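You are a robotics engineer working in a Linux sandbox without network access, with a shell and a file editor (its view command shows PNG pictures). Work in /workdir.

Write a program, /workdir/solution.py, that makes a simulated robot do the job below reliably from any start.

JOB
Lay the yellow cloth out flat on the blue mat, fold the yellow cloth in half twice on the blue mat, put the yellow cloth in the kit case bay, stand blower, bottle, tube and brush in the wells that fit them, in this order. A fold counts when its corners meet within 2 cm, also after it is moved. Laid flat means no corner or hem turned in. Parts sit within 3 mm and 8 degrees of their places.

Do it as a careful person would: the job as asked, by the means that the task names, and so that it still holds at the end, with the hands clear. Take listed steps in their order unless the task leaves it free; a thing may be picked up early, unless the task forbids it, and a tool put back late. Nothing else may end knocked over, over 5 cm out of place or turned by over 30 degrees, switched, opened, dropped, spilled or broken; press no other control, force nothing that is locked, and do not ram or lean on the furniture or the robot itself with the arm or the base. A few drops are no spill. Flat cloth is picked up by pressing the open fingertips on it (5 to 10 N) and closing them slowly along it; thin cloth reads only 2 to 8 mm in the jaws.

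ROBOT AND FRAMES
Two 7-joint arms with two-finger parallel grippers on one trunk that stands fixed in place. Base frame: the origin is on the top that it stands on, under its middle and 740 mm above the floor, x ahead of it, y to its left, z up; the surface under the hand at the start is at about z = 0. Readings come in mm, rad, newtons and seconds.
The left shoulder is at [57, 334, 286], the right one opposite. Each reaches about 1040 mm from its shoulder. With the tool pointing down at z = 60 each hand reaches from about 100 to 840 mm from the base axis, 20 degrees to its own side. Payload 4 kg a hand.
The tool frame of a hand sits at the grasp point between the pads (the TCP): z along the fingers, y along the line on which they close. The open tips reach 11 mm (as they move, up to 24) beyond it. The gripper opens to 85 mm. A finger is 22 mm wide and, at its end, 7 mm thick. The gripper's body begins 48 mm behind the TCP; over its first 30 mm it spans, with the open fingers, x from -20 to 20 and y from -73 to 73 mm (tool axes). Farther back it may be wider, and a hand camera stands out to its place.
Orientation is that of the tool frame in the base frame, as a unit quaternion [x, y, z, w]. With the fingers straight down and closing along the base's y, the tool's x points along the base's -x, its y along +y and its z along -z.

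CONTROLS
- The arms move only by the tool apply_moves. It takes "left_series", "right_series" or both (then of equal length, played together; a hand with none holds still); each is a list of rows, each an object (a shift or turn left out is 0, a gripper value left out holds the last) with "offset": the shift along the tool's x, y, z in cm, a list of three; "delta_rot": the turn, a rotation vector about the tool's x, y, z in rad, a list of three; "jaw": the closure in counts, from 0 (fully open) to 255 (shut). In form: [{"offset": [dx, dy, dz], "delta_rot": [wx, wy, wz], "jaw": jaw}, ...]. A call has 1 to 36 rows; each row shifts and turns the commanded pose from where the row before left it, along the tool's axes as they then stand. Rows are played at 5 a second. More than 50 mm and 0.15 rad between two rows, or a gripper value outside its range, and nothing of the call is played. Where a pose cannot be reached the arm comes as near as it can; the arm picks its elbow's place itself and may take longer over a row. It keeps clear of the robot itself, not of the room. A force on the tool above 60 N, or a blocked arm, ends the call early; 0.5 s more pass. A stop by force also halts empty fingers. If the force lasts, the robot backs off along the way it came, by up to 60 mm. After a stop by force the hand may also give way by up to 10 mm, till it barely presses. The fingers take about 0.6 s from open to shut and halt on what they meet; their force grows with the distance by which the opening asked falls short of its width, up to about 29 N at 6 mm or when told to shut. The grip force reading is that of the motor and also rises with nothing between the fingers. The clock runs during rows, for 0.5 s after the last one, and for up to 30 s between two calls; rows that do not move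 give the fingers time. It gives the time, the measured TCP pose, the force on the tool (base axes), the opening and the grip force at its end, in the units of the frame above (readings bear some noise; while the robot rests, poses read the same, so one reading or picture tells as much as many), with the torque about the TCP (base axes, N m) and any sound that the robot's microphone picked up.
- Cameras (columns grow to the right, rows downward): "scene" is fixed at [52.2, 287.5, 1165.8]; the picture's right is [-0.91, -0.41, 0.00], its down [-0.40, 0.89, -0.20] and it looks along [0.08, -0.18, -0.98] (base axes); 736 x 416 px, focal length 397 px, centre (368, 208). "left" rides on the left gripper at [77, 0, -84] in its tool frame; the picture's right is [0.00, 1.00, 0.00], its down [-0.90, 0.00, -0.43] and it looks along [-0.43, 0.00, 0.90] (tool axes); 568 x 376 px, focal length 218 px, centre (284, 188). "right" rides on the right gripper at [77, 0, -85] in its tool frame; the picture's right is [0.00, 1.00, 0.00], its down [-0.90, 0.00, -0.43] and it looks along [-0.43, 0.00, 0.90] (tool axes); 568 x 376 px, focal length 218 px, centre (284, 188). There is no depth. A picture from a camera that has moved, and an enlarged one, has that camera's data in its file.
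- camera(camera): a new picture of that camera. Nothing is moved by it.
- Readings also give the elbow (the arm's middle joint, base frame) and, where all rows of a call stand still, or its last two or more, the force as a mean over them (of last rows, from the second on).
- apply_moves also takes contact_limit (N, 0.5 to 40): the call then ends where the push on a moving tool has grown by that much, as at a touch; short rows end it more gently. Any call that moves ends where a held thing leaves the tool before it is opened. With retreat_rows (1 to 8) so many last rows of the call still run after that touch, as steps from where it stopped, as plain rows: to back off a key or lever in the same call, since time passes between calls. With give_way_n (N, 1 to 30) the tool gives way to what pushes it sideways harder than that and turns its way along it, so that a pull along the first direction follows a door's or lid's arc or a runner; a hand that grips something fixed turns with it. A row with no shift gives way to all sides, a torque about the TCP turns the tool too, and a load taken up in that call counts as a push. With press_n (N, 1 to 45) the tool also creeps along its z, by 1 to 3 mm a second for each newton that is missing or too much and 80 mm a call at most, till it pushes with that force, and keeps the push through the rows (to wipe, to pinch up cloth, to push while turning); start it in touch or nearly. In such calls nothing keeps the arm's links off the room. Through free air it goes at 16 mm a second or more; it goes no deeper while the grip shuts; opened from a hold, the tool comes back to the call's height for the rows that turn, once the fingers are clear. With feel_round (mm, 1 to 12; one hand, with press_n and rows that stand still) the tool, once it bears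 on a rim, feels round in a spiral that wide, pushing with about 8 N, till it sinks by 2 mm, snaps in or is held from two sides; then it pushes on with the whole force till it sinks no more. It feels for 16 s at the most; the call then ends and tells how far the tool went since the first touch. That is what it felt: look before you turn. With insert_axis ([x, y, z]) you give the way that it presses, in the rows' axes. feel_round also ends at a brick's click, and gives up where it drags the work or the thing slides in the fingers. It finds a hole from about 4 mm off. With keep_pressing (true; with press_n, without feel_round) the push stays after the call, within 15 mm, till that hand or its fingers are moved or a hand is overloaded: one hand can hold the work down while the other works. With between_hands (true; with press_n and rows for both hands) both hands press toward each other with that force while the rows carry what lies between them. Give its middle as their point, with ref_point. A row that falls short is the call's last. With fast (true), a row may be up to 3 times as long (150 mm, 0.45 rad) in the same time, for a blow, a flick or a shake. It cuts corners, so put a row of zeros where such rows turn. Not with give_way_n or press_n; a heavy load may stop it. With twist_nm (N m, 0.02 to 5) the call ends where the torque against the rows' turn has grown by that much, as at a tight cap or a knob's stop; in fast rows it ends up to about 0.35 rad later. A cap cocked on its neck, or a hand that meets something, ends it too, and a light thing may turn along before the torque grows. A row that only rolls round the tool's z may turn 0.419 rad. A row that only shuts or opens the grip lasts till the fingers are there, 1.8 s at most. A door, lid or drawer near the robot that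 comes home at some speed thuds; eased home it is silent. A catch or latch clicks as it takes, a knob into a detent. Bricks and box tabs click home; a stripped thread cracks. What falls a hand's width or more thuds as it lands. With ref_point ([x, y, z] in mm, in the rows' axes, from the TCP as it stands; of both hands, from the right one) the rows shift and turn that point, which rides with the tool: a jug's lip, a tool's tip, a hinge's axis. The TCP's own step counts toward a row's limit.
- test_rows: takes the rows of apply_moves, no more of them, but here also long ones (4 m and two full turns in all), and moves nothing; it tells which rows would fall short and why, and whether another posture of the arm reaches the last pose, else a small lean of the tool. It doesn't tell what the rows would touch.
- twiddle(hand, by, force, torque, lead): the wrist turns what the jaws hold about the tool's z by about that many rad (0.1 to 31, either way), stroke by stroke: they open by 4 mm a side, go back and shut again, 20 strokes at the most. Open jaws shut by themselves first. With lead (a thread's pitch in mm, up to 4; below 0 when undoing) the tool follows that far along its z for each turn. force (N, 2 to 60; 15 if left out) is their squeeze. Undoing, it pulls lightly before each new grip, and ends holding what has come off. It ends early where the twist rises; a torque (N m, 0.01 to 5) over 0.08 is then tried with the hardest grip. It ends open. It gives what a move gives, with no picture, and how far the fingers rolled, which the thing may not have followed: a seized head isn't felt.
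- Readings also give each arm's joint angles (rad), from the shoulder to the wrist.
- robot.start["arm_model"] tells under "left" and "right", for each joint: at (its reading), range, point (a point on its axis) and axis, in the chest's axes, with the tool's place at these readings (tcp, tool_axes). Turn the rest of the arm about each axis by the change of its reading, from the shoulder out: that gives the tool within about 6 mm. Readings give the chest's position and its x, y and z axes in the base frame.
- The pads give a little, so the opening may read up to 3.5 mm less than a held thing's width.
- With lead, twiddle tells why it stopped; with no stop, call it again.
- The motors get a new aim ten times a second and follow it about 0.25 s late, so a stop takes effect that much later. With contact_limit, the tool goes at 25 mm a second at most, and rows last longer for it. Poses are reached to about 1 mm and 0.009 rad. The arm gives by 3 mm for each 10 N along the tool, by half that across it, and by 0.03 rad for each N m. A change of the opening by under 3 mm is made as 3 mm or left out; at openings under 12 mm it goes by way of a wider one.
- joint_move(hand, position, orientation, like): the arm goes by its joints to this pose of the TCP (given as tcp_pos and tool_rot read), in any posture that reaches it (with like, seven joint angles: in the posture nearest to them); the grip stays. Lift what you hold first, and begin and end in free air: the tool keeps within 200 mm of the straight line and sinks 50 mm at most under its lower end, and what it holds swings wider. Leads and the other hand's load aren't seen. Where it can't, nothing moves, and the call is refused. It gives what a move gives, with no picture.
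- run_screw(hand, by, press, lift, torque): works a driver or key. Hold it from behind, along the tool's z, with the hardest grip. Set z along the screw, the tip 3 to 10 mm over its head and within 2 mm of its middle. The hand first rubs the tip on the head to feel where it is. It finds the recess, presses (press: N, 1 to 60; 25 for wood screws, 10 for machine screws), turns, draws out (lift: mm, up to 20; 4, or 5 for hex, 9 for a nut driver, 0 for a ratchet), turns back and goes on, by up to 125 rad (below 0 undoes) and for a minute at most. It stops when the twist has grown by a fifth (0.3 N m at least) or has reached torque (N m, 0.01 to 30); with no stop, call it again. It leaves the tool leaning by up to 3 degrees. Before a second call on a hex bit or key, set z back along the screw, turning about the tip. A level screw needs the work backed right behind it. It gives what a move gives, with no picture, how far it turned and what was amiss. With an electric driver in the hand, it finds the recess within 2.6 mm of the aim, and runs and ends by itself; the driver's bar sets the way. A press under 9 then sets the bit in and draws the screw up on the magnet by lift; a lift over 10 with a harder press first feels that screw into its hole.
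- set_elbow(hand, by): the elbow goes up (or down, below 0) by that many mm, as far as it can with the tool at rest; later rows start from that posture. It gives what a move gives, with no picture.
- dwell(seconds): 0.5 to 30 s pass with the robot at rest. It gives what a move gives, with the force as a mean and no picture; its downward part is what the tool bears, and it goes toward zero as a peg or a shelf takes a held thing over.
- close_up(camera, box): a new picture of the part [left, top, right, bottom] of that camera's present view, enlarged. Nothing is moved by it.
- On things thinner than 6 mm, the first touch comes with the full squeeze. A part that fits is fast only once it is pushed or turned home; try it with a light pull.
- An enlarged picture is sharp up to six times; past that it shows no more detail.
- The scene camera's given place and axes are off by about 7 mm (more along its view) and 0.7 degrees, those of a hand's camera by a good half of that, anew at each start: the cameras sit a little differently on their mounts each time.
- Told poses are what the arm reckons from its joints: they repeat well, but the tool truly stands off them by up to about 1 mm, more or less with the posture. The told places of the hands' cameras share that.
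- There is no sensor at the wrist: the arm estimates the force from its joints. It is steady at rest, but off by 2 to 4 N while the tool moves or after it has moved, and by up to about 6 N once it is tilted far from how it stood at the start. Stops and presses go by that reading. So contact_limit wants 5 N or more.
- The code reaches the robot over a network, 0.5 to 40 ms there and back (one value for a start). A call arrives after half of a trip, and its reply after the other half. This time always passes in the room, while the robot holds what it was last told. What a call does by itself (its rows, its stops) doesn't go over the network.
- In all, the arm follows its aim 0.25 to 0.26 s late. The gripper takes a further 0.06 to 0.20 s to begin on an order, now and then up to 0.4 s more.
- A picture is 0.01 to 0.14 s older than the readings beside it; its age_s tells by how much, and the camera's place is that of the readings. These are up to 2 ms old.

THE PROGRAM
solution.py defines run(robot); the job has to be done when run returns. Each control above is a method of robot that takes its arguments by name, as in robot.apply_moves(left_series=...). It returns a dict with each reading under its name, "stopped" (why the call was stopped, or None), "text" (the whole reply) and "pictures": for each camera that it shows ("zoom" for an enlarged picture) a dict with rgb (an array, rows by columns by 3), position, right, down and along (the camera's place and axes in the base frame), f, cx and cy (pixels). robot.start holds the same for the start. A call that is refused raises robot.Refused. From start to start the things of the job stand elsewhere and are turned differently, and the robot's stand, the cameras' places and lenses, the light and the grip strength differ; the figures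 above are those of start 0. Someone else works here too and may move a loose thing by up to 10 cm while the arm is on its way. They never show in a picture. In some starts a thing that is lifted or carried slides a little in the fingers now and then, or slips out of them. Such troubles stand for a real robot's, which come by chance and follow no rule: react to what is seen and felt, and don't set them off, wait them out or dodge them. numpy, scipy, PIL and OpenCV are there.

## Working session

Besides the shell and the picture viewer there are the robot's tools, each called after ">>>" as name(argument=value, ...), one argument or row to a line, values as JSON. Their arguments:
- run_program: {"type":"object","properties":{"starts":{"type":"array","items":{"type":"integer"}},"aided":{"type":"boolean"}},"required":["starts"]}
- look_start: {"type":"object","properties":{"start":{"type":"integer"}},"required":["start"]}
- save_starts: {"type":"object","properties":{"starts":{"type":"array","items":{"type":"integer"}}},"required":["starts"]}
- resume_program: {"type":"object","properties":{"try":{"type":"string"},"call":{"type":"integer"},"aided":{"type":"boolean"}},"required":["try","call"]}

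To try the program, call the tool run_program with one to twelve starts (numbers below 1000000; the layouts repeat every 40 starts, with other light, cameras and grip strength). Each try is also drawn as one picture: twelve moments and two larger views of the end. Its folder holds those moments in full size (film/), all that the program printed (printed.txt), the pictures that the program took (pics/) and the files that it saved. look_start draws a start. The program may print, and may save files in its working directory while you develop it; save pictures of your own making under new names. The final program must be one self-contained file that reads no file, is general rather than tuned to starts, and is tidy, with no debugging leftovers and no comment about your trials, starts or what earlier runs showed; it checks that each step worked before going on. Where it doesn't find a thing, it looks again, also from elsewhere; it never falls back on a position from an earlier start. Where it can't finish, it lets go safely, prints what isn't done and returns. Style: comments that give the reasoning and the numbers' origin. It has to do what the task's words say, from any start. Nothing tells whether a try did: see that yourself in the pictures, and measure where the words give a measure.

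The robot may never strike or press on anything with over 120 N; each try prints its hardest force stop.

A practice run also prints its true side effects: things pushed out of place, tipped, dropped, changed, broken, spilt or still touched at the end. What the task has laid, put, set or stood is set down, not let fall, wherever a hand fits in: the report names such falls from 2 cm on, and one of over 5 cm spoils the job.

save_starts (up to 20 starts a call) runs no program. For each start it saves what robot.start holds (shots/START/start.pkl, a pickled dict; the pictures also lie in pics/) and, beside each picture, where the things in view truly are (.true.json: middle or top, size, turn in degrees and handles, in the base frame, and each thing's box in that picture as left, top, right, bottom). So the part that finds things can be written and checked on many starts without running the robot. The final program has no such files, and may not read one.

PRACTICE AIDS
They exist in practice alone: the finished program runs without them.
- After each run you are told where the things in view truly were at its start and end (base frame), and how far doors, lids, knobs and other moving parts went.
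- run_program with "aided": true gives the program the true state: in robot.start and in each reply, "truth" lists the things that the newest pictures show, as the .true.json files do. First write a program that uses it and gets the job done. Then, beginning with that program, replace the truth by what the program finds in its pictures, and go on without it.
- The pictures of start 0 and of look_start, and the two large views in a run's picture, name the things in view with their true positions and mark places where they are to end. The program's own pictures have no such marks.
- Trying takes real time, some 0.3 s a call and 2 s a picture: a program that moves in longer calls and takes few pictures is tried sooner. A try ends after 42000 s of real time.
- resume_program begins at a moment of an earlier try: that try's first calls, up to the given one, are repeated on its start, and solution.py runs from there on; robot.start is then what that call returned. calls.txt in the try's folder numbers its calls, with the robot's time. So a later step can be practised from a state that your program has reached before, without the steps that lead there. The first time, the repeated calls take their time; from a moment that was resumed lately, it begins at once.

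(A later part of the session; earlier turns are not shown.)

```bash
cd /workdir; ls; ls dev; wc -l dev/*.py | tail -80; cat mk
```

```text
__pycache__
dev
fl
lg
ll
mk
mont.py
pics
pl
runs
shots
solution.py
start0
summ.py
sv
cloth.py
cloth_old.py
cloth_v047.py
cloth_v056.py
cloth_v057.py
cloth_v058.py
cloth_v2.py
cloth_v3.py
cloth_v4.py
core.py
corners.py
e1.py
e10.py
e11.py
e12.py
e13.py
e14.py
e15.py
e16.py
e17.py
e18.py
e19.py
e2.py
e20.py
e21.py
e22.py
e23.py
e24.py
e25.py
e26.py
e27.py
e28.py
e29.py
e3.py
e30.py
e31.py
e4.py
e5.py
e6.py
e7.py
e8.py
e9.py
ed.py
fake.py
fold.py
full.py
hang.py
lib0.py
lib1.py
lib2.py
lib3.py
looks.py
m009.pkl
mounts.pkl
off.py
outline.py
parts.py
parts_v047.py
picof.py
probe.py
spy.py
state
survey.py
t1.py
t10.py
t11.py
t12.py
t13.py
t14.py
t15.py
t16.py
t17.py
t18.py
t19.py
t2.py
t20.py
t21.py
t22.py
t23.py
t24.py
t25.py
t26.py
t27.py
t28.py
t29.py
t3.py
t30.py
t31.py
t32.py
t33.py
t34.py
t35.py
t36.py
t37.py
t38.py
t39.py
t4.py
t40.py
t5.py
t6.py
t7.py
t8.py
t9.py
vision.py
    27 dev/e2.py
    33 dev/e20.py
    22 dev/e21.py
    25 dev/e22.py
    14 dev/e23.py
     6 dev/e24.py
    20 dev/e25.py
    24 dev/e26.py
    51 dev/e27.py
    55 dev/e28.py
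    54 dev/e29.py
    29 dev/e3.py
    56 dev/e30.py
     6 dev/e31.py
    40 dev/e4.py
    38 dev/e5.py
    11 dev/e6.py
    20 dev/e7.py
    25 dev/e8.py
    12 dev/e9.py
     8 dev/ed.py
    25 dev/fake.py
     8 dev/fold.py
    11 dev/full.py
    80 dev/hang.py
    87 dev/lib0.py
    64 dev/lib1.py
    40 dev/lib2.py
    30 dev/lib3.py
    13 dev/looks.py
    32 dev/off.py
   213 dev/outline.py
   424 dev/parts.py
   408 dev/parts_v047.py
     9 dev/picof.py
    17 dev/probe.py
    90 dev/spy.py
   135 dev/survey.py
    13 dev/t1.py
    20 dev/t10.py
    27 dev/t11.py
    17 dev/t12.py
    25 dev/t13.py
    44 dev/t14.py
    13 dev/t15.py
     4 dev/t16.py
    16 dev/t17.py
    19 dev/t18.py
    10 dev/t19.py
    19 dev/t2.py
     5 dev/t20.py
    17 dev/t21.py
    17 dev/t22.py
    12 dev/t23.py
    34 dev/t24.py
    11 dev/t25.py
    11 dev/t26.py
    18 dev/t27.py
     9 dev/t28.py
    23 dev/t29.py
     9 dev/t3.py
    18 dev/t30.py
    27 dev/t31.py
    17 dev/t32.py
    14 dev/t33.py
    18 dev/t34.py
     6 dev/t35.py
    16 dev/t36.py
    19 dev/t37.py
    15 dev/t38.py
    12 dev/t39.py
    22 dev/t4.py
    24 dev/t40.py
    27 dev/t5.py
    17 dev/t6.py
     8 dev/t7.py
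    15 dev/t8.py
    14 dev/t9.py
   462 dev/vision.py
  9031 total
#!/bin/bash
cd /workdir/dev; for f in "$@"; do cat $f.py; echo; echo; done > ../solution.py; python3 -m py_compile ../solution.py
```

```bash
cd /workdir; cat dev/parts.py
```

```text
# ---------------------------------------------------------------- handling the four things

# The TCP's height on a thing. The pads lie on its widest part, and at 30 degrees of tilt
# the fingertips end just above the case when it stands in its well.
GRIP_HEIGHT = {"blower": 54.0, "bottle": 52.0, "tube": 52.0, "brush": 55.0}
GRIP_WIDTH = {"blower": 49.0, "bottle": 30.0, "tube": 22.0, "brush": 16.0}
PLAY = 20.0       # by which the jaws open wider than a thing
SQUEEZE = 7.0     # by which they are told to shut narrower: this gives their full force
LOW = 5.0         # a carried thing's foot over the mat
LEVELS = (LOW, CASE_TOP + 11, 92.0, 128.0)  # the others clear the case, the three low things and the blower
HOVER = 75.0      # above a grip, for a last look
PARKED = 140.0    # the band along the mat's right edge that the cloth never sweeps
WELL_YAW = -60.0  # the right hand then leans past the things that already stand in the row


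@dataclass(frozen=True)
class Hold:
    """How a thing sits between the pads. They centre it and leave it three freedoms: the hand's
    tilt at which it is upright, the TCP's height on it, and how far its axis misses the TCP."""
    hand: str
    name: str
    tilt: float
    height: float
    miss: float

    def thing(self, pose):
        across, axis = (pose.axes @ np.insert(heading(angle), 1, 0) for angle in (self.tilt, self.tilt - 90))
        return Thing(self.name, pose.pos - self.height * axis + self.miss * across, axis)

    def standing_at(self, foot, yaw):
        pose = tilted(np.zeros(3), yaw, self.tilt)
        return pose.moved(foot - self.thing(pose).foot)


def grip_on(thing, hand, yaw, tilt):
    """The pose that takes a thing, standing or lying, with this yaw and tilt, and the hold that it gives."""
    pose = unwound(hand, tilted(thing.point(GRIP_HEIGHT[thing.name] if thing.upright else 42), yaw, tilt))
    tips = (pose.pos[2] - tip_reach(GRIP_WIDTH[thing.name]) * np.cos(np.radians(tilt))
            - HALF_FINGER * abs(np.sin(np.radians(tilt))))
    pose = pose.raised(max(thing.rims[..., 2].min() + 1.5 - tips, 0))
    axis, foot = thing.axis @ pose.axes, (thing.foot - pose.pos) @ pose.axes
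    upright = bearing(axis[[0, 2]]) + 90
    return pose, Hold(hand, thing.name, upright, -foot @ axis, foot[[0, 2]] @ heading(upright))


class Parts:
    """Moves the blower, the bottle, the tube and the brush."""

    def __init__(self, site):
        self.site, self.arms = site, site.arms
        self.cloth = None  # balls over the cloth while it lies on the mat
        self.hold, self.width, self.likeness = None, None, None  # with the opening and the agreement as gripped

    def locate(self):
        """Finds the things that aren't in their wells, from further places if need be."""
        site, views = self.site, []
        low, high = np.array([10.0, site.right]), np.array([site.far, site.case.outline()[:, 1].max() + 20])
        for y, reaches in ((230, (440, 380)), (270, (380, 470)), (450, (380, 380)), (600, (380, 440))):
            site.travel(site.lookout(site.right + y, reaches))
            views += [site.eyes.look(hand) for hand in HANDS]
            found = {}
            for name in (name for name in WELLS if name not in site.stood):
                thing, score = find_thing(views, name, low, high, site.case.ground)
                if thing is not None:
                    spot = thing.point(40)[:2]
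                    close = [site.eyes.look(view.camera, thing.box(35)) for view in views[-2:] if view.shows(thing.point(40))]
                    thing, score = find_thing(close, name, spot - 60, spot + 60, site.case.ground)
                found[name] = (thing, score)
            log('locate', {n: (t and R0(t.foot), t and bool(t.upright), round(s, 2), t and miss(t)) for n, (t, s) in found.items()})
            site.things.update({name: thing for name, (thing, score) in found.items() if score > 0.45})
            missing = [name for name, (_, score) in found.items() if score <= 0.45]
            if not missing:
                return
        raise Trouble(f"the {missing[0]} wasn't found")

    def gap(self, hand, pose, opening, name):
        """The room round the hand; its fingertips may come close to the mat."""
        middles, radii = hand_balls(pose, opening)
        return min(self.site.clearance((middles, radii), but=name), np.min((middles[:, 2] - radii)[radii > 6]) + 5)

    def grips(self, name, hands, toward, tilts):
        """The grips that keep clear of everything else, those first that have most room and turn least."""
        thing, grips = self.site.things[name], []
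        if thing.upright:  # under 30 degrees the blower's nozzle would meet the gripper's body
            angles = itertools.product(range(0, 360, 15), [tilt for tilt in tilts if tilt >= 30 or name != "blower"])
        else:  # a quarter turn about the closing line is to stand it up
            angles = [(bearing(thing.axis) + 180 * (tilt < 0), tilt) for tilt in (45, 52, -22, -32, -45)]
        for (yaw, tilt), hand in itertools.product(angles, hands):
            pose, hold = grip_on(thing, hand, yaw, tilt)
            way = [pose.raised(z) for z in (0, 25, 50, HOVER)]
            if in_reach(hand, way[0]) and in_reach(hand, way[-1]):
                room = min(self.gap(hand, step, GRIP_WIDTH[name] + PLAY, name) for step in way)
                if room > 3:
                    cost = abs(pose.yaw - toward) / 25 + abs(tilt) / 5 + 8 * (hand == "left") - min(room, 22)
                    grips.append((cost, pose, hold))
        return [grip[1:] for grip in sorted(grips, key=lambda grip: grip[0])]

    def room(self, thing):
        """The room round a thing in this place."""
        room = self.site.clearance(thing.balls, but=thing.name)
        return room if self.cloth is None else min(room, gap_between(thing.balls, self.cloth) + 9)

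    def carrying_way(self, hold, start, foot, yaw):
        """Poses that take the held thing from the pose start to stand with its foot at this point. It is
        carried as low as it can be, by a detour if need be, so that a slip does least harm."""
        end, first_tilt = hold.standing_at(foot, yaw), start.lean @ heading(start.yaw)
        least_room = min(9, self.room(hold.thing(start)) - 2)

        def carried(station, level):
            pose = tilted(at_height(station, 0), *station[2:])
            return pose.raised(level - hold.thing(pose).rims[..., 2].min())

        def free(pose):
            thing = hold.thing(pose)
            return (in_reach(hold.hand, pose) and self.room(thing) > least_room
                    and thing.rims[..., 2].min() > self.site.case.ground(thing.foot)
                    and self.gap(hold.hand, pose, GRIP_WIDTH[hold.name], hold.name) > 3)

        def levels_along(stations, below):
            levels = []
            for station in stations:
                levels.append(next((level for level in LEVELS if level < below and free(carried(station, level))), None))
                if levels[-1] is None:
                    return None
            return ndimage.maximum_filter1d(levels, 3)

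        first, last, best, height = start.pos[:2], end.pos[:2], None, np.inf
        vias = [first + share * (last - first) + aside * left_of(unit(last - first))
                for aside in (0, 50, -50, 100, -100, 160, -160) for share in (0.5, 0.2, 0.8)]
        vias = [via for via in vias if 40 < via[0] < self.site.far - 20 and via[1] > self.site.right + 20]
        # A lying thing is turned upright where it lies or, for want of room there, where it arrives.
        tilts = [hold.tilt] if hold.thing(start).upright else [hold.tilt, first_tilt]
        for via, tilt in itertools.product(vias, tilts) if free(end) else ():
            turns = np.array([(*first, start.yaw, first_tilt), (*first, start.yaw, tilt), (*via, (start.yaw + yaw) / 2, tilt),
                              (*last, yaw, tilt), (*last, yaw, hold.tilt)])
            stations = [station for old, new in zip(turns, turns[1:])  # 22 mm or 10 degrees apart
                        for station in np.linspace(old, new, int(np.ceil(np.max(np.abs(new - old) / (22, 22, 10, 10)))), endpoint=False)]
            levels = levels_along([*stations, turns[-1]], height)
            if levels is not None:
                best, height = [*map(carried, [*stations, turns[-1]], levels), end], levels.max()
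                if height <= max(foot[2], LOW):
                    break
        return best

    @staticmethod
    def stand_by(hand, point):
        """A pose in which the idle hand is out of the way of the other one at this point. For the wells,
        the left upper arm has to lean away from the right wrist."""
        if hand == "left" and point[1] > 150:
            return tilted([190, 650, 390], 150, 15)
        return tilted([430, np.clip(point[1] + 330 * SIDE[hand], -520, 500), 390], 90 * SIDE[hand], 25)

    def pick(self, name, pose, hold):
        """Takes a last look from above the grip, since the thing may have been moved, and grips it."""
        site, hand, thing = self.site, hold.hand, self.site.things[name]
        site.travel({hand: pose.raised(HOVER), OTHER[hand]: self.stand_by(OTHER[hand], thing.foot)}, GRIP_WIDTH[name] + PLAY)
        views, z = [site.eyes.look(hand, thing.box(20))], site.case.ground(thing.point(40))
        if thing.upright:
            seen, score = refine(views, lambda x: standing(name, x, z), thing.foot[:2], [3.0, 3.0])
        else:
            seen, score = refine(views, lambda x: lying(name, x[:2], x[2], z),
                                 [*thing.point(40)[:2], bearing(thing.axis)], [3.0, 3.0, 6.0])
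        shift = seen.point(hold.height) - thing.point(hold.height)
        log('pick', name, hand, round(pose.yaw), round(hold.tilt), R0(shift, 1), round(score, 2), miss(seen))
        if score < 0.45 or np.linalg.norm(shift) > 10:
            raise Trouble(f"the {name} is no longer where it was")
        pose = pose.moved(shift)
        self.arms.go(Step({hand: pose.raised(15)}, speed=90), Step({hand: pose}, speed=45), Step(rows=1))
        self.arms.go(Step(jaws={hand: GRIP_WIDTH[name] - SQUEEZE}, rows=4), Step(rows=2))
        log('grip', self.arms.width(hand), self.arms.readings[hand + '_finger_force'])
        self.hold, self.width = hold, self.arms.width(hand)
        self.check_grip()
        self.likeness = agreement(self.view_of_hold(), hold.thing(self.arms.pose(hand)), BY_CASE)

    def check_grip(self):
        """Empty jaws reach the opening asked, and they close in on a thing that is slipping out."""
        hold, width = self.hold, self.arms.width(self.hold.hand)
        if not -SQUEEZE + 1 < width - GRIP_WIDTH[hold.name] < 6 or width < self.width - 2.5:
            self.hold = None
            raise Trouble(f"the {hold.name} isn't in the hand")

    def carry(self, foot, yaw):
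        hand = self.hold.hand
        way = self.carrying_way(self.hold, self.arms.aim[hand], foot, yaw)
        if way is None:
            raise Trouble(f"no clear way was found for the {self.hold.name}")
        if SIDE[hand] * (foot[1] - way[0].pos[1]) < 0:  # the idle hand makes room first
            self.arms.go(Step({OTHER[hand]: self.stand_by(OTHER[hand], foot)}))
        self.arms.settle(Step({hand: way[0]}, speed=50), *(Step({hand: pose}, speed=80) for pose in way[1:]))
        self.check_grip()

    def view_of_hold(self):
        hand = self.hold.hand
        return self.site.eyes.look(hand, self.hold.thing(self.arms.pose(hand)).box(10))

    def look_at_hold(self):
        """Measures the hold anew if the hand's camera no longer sees the thing as it was gripped.
        Returns by how far its foot has shifted sideways."""
        hold, pose, view = self.hold, self.arms.pose(self.hold.hand), self.view_of_hold()
        likeness = agreement(view, hold.thing(pose), BY_CASE)
        log('hold', round(self.likeness, 2), round(likeness, 2), 'true', true_hold(hold, pose))
        if DEBUG: dump_hold([view], hold, pose)
        if likeness > self.likeness - 0.1:
            return 0.0

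        def fitted(turn):
            return refine([view], lambda x: Hold(hold.hand, hold.name, *x).thing(pose), [hold.tilt + turn, hold.height, hold.miss],
                          [4.0, 2.0, 2.0], result=lambda x: Hold(hold.hand, hold.name, *x), around_too=BY_CASE)

        new, score = max(map(fitted, (0, 14, -14, 30, -30)), key=lambda result: result[1])
        log('HOLD CHANGED', R0([new.tilt - hold.tilt, new.height - hold.height, new.miss - hold.miss], 1), round(score, 2), true_hold(new, pose))
        if score < 0.5 * self.likeness:
            self.hold = None
            raise Trouble(f"the {hold.name} has slid out of the grip")
        if score > max(likeness + 0.08, self.likeness - 0.08):
            self.hold, self.likeness = new, score
        return np.linalg.norm((self.hold.thing(pose).foot - hold.thing(pose).foot)[:2])

    def release(self):
        hold, pose = self.hold, self.arms.aim[self.hold.hand]
        self.hold = None
        self.arms.settle(Step(jaws={hold.hand: GRIP_WIDTH[hold.name] + 14}, rows=4), Step(rows=1),
                         Step({hold.hand: pose.raised(25)}, speed=60), Step({hold.hand: pose.raised(HOVER)}, speed=120))

    def lower(self, foot, speed, limit=7):
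        """Lowers the held thing's foot to this point, or till it meets something. Returns the height that it got to."""
        hand = self.hold.hand
        self.arms.move(Step({hand: self.hold.standing_at(foot, self.arms.aim[hand].yaw)}, speed=speed), contact_limit=limit)
        self.check_grip()
        return self.hold.thing(self.arms.pose(hand)).foot[2]

    def set_down(self, spot, yaw):
        """Stands the held thing on the mat."""
        hand, name = self.hold.hand, self.hold.name
        self.carry(at_height(spot, LOW), yaw)
        if self.look_at_hold():
            self.arms.go(*(Step({hand: self.hold.standing_at(at_height(spot, z), yaw)}, speed=40) for z in (15, 8)))
        self.lower(at_height(spot, -1.5), 15)
        self.release()
        view = self.site.eyes.look(hand, standing(name, spot).box(20))
        self.site.things[name], score = refine([view], lambda x: standing(name, x), spot, [2.0, 2.0])
        log('stands', name, R0(self.site.things[name].foot[:2] - spot, 1), round(score, 2), miss(self.site.things[name]))
        if score < 0.45 or np.linalg.norm(self.site.things[name].foot[:2] - spot) > 8:
            raise Trouble(f"the {name} doesn't stand where it was set down")

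    def parking(self, hold, start):
        """A free spot that this hold reaches, and the yaw there. While the cloth needs the mat, that is in the band
        along its right edge, though any spot will do for standing up what has fallen. Later it is in the open."""
        site, options = self.site, []
        best, width = (95 if self.cloth else 240), (112 if self.cloth and hold.thing(start).upright else 400)
        for spot in grid((160, site.right + 47), (site.far - 44, site.right + width), 16.0).reshape(-1, 2):
            room = self.room(standing(hold.name, spot))
            if room > 25:  # next to the right shoulder it would be hard to take again
                cost = (np.linalg.norm(spot - start.pos[:2]) / 10 + abs(spot[1] - site.right - best) / 3 - min(room, 45)
                        + max(290 - spot[0], 0) / 2)
                options += [(cost + abs(turn) / 8, spot, start.yaw + turn) for turn in range(-180, 181, 30)]

        def fits(spot, yaw):
            pose = hold.standing_at(at_height(spot, 0), yaw)
            return (in_reach(hold.hand, pose) and in_reach(hold.hand, pose.raised(HOVER))
                    and min(self.gap(hold.hand, pose.raised(z), GRIP_WIDTH[hold.name] + PLAY, hold.name) for z in (0, 40)) > 10)

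        places = (option[1:] for option in sorted(options, key=lambda option: option[0]) if fits(*option[1:]))
        return next(((spot, yaw) for spot, yaw in itertools.islice(places, 4)
                     if self.carrying_way(hold, start, at_height(spot, LOW), yaw)), None)

    def can_go(self, pose, hold):
        return self.site.way_to({hold.hand: pose, OTHER[hold.hand]: self.stand_by(OTHER[hold.hand], pose.pos)}) is not None

    def park(self, name):
        for pose, hold in self.grips(name, HANDS, -90, (15, 30, 40))[:16]:
            place = self.parking(hold, pose)
            if place and self.can_go(pose, hold):
                self.pick(name, pose, hold)
                self.set_down(*place)
                return
        raise Trouble(f"no way was found to move the {name}")

    def recover(self):
        """After a step that failed: sets down what is still held, aside or else on the spot, and frees the hands."""
        def aside():
            place = self.parking(self.hold, self.arms.aim[self.hold.hand])
            if place:
                self.set_down(*place)

        def on_the_spot():
            self.lower(at_height(self.hold.thing(self.arms.aim[self.hold.hand]).foot, -2), 25)
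            self.release()

        for way in (self.check_grip, aside, on_the_spot):
            try:
                if self.hold is not None:
                    way()
            except Trouble as trouble:
                print("While letting go:", trouble)
        self.hold = None
        self.site.withdraw()

    def clear_mat(self, outline):
        """Stands the things that the cloth would sweep over aside: first the blower, which needs most room."""
        spots = grid(outline.line.min(axis=0), outline.line.max(axis=0) + 20, 20.0).reshape(-1, 2)
        middles = at_height(spots[outline.covers(spots)], 25)
        self.cloth = (middles, np.full(len(middles), 30.0))  # a heap is up to 55 high
        self.locate()
        troubles = 0
        while troubles < 6:
            in_the_way = [thing for thing in self.site.things.values() if not thing.upright
                          or thing.foot[1] + thing.radius > self.site.right + PARKED]
            if not in_the_way:
                self.cloth = None
                return
            in_the_way.sort(key=lambda thing: (thing.name != "blower", thing.foot[1]))
            try:
                self.park(in_the_way[troubles % len(in_the_way)].name)
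            except Trouble as trouble:
                print("Trying again:", trouble)
                troubles += 1
                self.recover()
                self.locate()
        raise Trouble("the mat couldn't be cleared for the cloth")

    def before_well(self, hold):
        """A point over the bay from which the hand's camera sees the well beside the held thing, and the yaw
        at which the hand has most room from there down into the well. None if it has no reach or room."""
        case, options = self.site.case, []
        well = case.well(hold.name)
        for yaw, way in itertools.product(WELL_YAW + np.arange(-28, 29, 7), (0, -20, -40)):
            point = at_height(well + 60 * heading(case.turn + way), LEVELS[1])
            feet = [point, (point + at_height(well, point[2])) / 2] + [at_height(well, z) for z in (point[2], 20, CASE_FLOOR)]
            poses = [hold.standing_at(foot, yaw) for foot in feet]
            if in_reach(hold.hand, poses[0]) and in_reach(hold.hand, poses[-1]):
                room = min(gap_between(hand_balls(pose, GRIP_WIDTH[hold.name] + 14), balls)
                           for pose in poses for balls in self.site.others(hold.name))
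                if room > 4:
                    options.append((abs(yaw - WELL_YAW) / 7 - way / 20 - min(room, 12), point, yaw))
        return min(options, key=lambda option: option[0])[1:] if options else None

    def well_grip(self, name):
        """A grip with which the right hand can take a standing thing to its well; None if there is none."""
        for tilt in (30, 36) if name == "blower" else (14, 20, 26, 31):
            place = self.before_well(Hold("right", name, tilt, GRIP_HEIGHT[name], 0))
            for pose, hold in self.grips(name, ["right"], WELL_YAW, [tilt])[:2] if place else ():
                way = self.carrying_way(hold, pose, *place)
                down = [hold.standing_at(at_height(self.site.case.well(name), z), place[1]) for z in (LEVELS[1], CASE_FLOOR)]
                start = {"left": self.stand_by("left", place[0]), "right": pose.raised(CRUISE)}
                if way and self.can_go(pose, hold) and self.arms.can_follow([start, *({"right": step} for step in way[::5] + down)]):
                    return pose, hold
        return None

    def insert(self):
        """Carries the held thing to its well, measures both, and lowers it to the well's floor."""
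        site, hand, name = self.site, self.hold.hand, self.hold.name
        for _ in range(3):
            place = self.before_well(self.hold)
            if place is None:
                raise Trouble(f"the {name}'s well is out of reach")
            self.carry(*place)
            guess = site.case.well(name)
            well = measure_well(site.eyes.look(hand, box_round(guess, WELLS[name][1] + 14, CASE_TOP, CASE_TOP)), guess, WELLS[name][1])
            if well is not None:
                break
            site.follow_case(site.eyes.look("left"))
        else:
            raise Trouble(f"the {name}'s well wasn't found")
        site.move_case(fit_case(site.case, {name: well}))
        log('well', name, R0(well - guess, 1), 'true', true_well(name, well))
        if self.look_at_hold() > 3:
            raise Trouble(f"the {name} has turned in the grip")
        self.arms.go(*(Step({hand: self.hold.standing_at(at_height(well, z), place[1])}, speed=60) for z in (LEVELS[1], CASE_TOP + 6)))
        if DEBUG: SPY.peek(); log('above', miss(standing(name, well, CASE_TOP + 5)))
        self.enter(well)
        foot = self.hold.thing(self.arms.pose(hand)).foot
        self.lower(at_height(foot, CASE_FLOOR - 1), 20, 14)
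        log('seated', R0(self.hold.thing(self.arms.pose(hand)).foot - at_height(well, 0), 1), R0(self.arms.force(hand)))
        self.release()
        site.move_case(fit_case(site.case, {name: foot[:2]}))
        if not in_well(site.eyes.look(hand, standing(name, foot).box(20)), name, foot[:2]):
            raise Trouble(f"the {name} doesn't stand in its well")

    def enter(self, well):
        """Brings the held thing's foot past the well's rim. A touch on the chamfer stops the arm too, and feeling
        round with a thing that is already in would drag the case, so a second, plain push comes first."""
        hand = self.hold.hand
        for limit in (7, 6):
            z = self.lower(at_height(well, CASE_TOP - 9), 12, limit)
            log('entered', round(z), R0(self.arms.force(hand)))
            if z < CASE_TOP - 4:
                return
        down = -UP @ self.arms.aim[hand].axes
        self.arms.move(Step({hand: self.arms.aim[hand]}, rows=5), press_n=8, feel_round=5, insert_axis=down.tolist())
        self.check_grip()
        if self.hold.thing(self.arms.pose(hand)).foot[2] > CASE_TOP - 4:
            self.arms.go(Step({hand: self.arms.aim[hand].raised(20)}, speed=60))
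            raise Trouble(f"the {self.hold.name} didn't go into its well")

    def seen_in_well(self, name):
        """Looks at the case from the other side: a thing that slipped may have landed in its well."""
        site = self.site
        site.travel({"left": site.over_case(), "right": self.stand_by("right", site.case.centre - (0, 150))})
        site.follow_case(site.eyes.look("left"))
        return in_well(site.eyes.look("left", standing(name, site.case.well(name)).box(20)), name, site.case.well(name))

    def stand(self, name):
        """Stands a thing in its well. One that has fallen, or that the right hand can't take, is first parked."""
        for _ in range(6):
            try:
                grip = self.well_grip(name) if self.site.things[name].upright else None
                if grip is None:
                    self.park(name)
                    continue
                self.pick(name, *grip)
                self.insert()
                break
            except Trouble as trouble:
                print("Trying again:", trouble)
                self.recover()
                if self.seen_in_well(name):
                    break
                self.locate()
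        else:
            raise Trouble(f"the {name} couldn't be stood in its well")
        self.site.stood.append(name)
        self.site.move_case(self.site.case)
        if DEBUG: SPY.peek(); log('STOOD', name, miss(self.site.things[name]))
```

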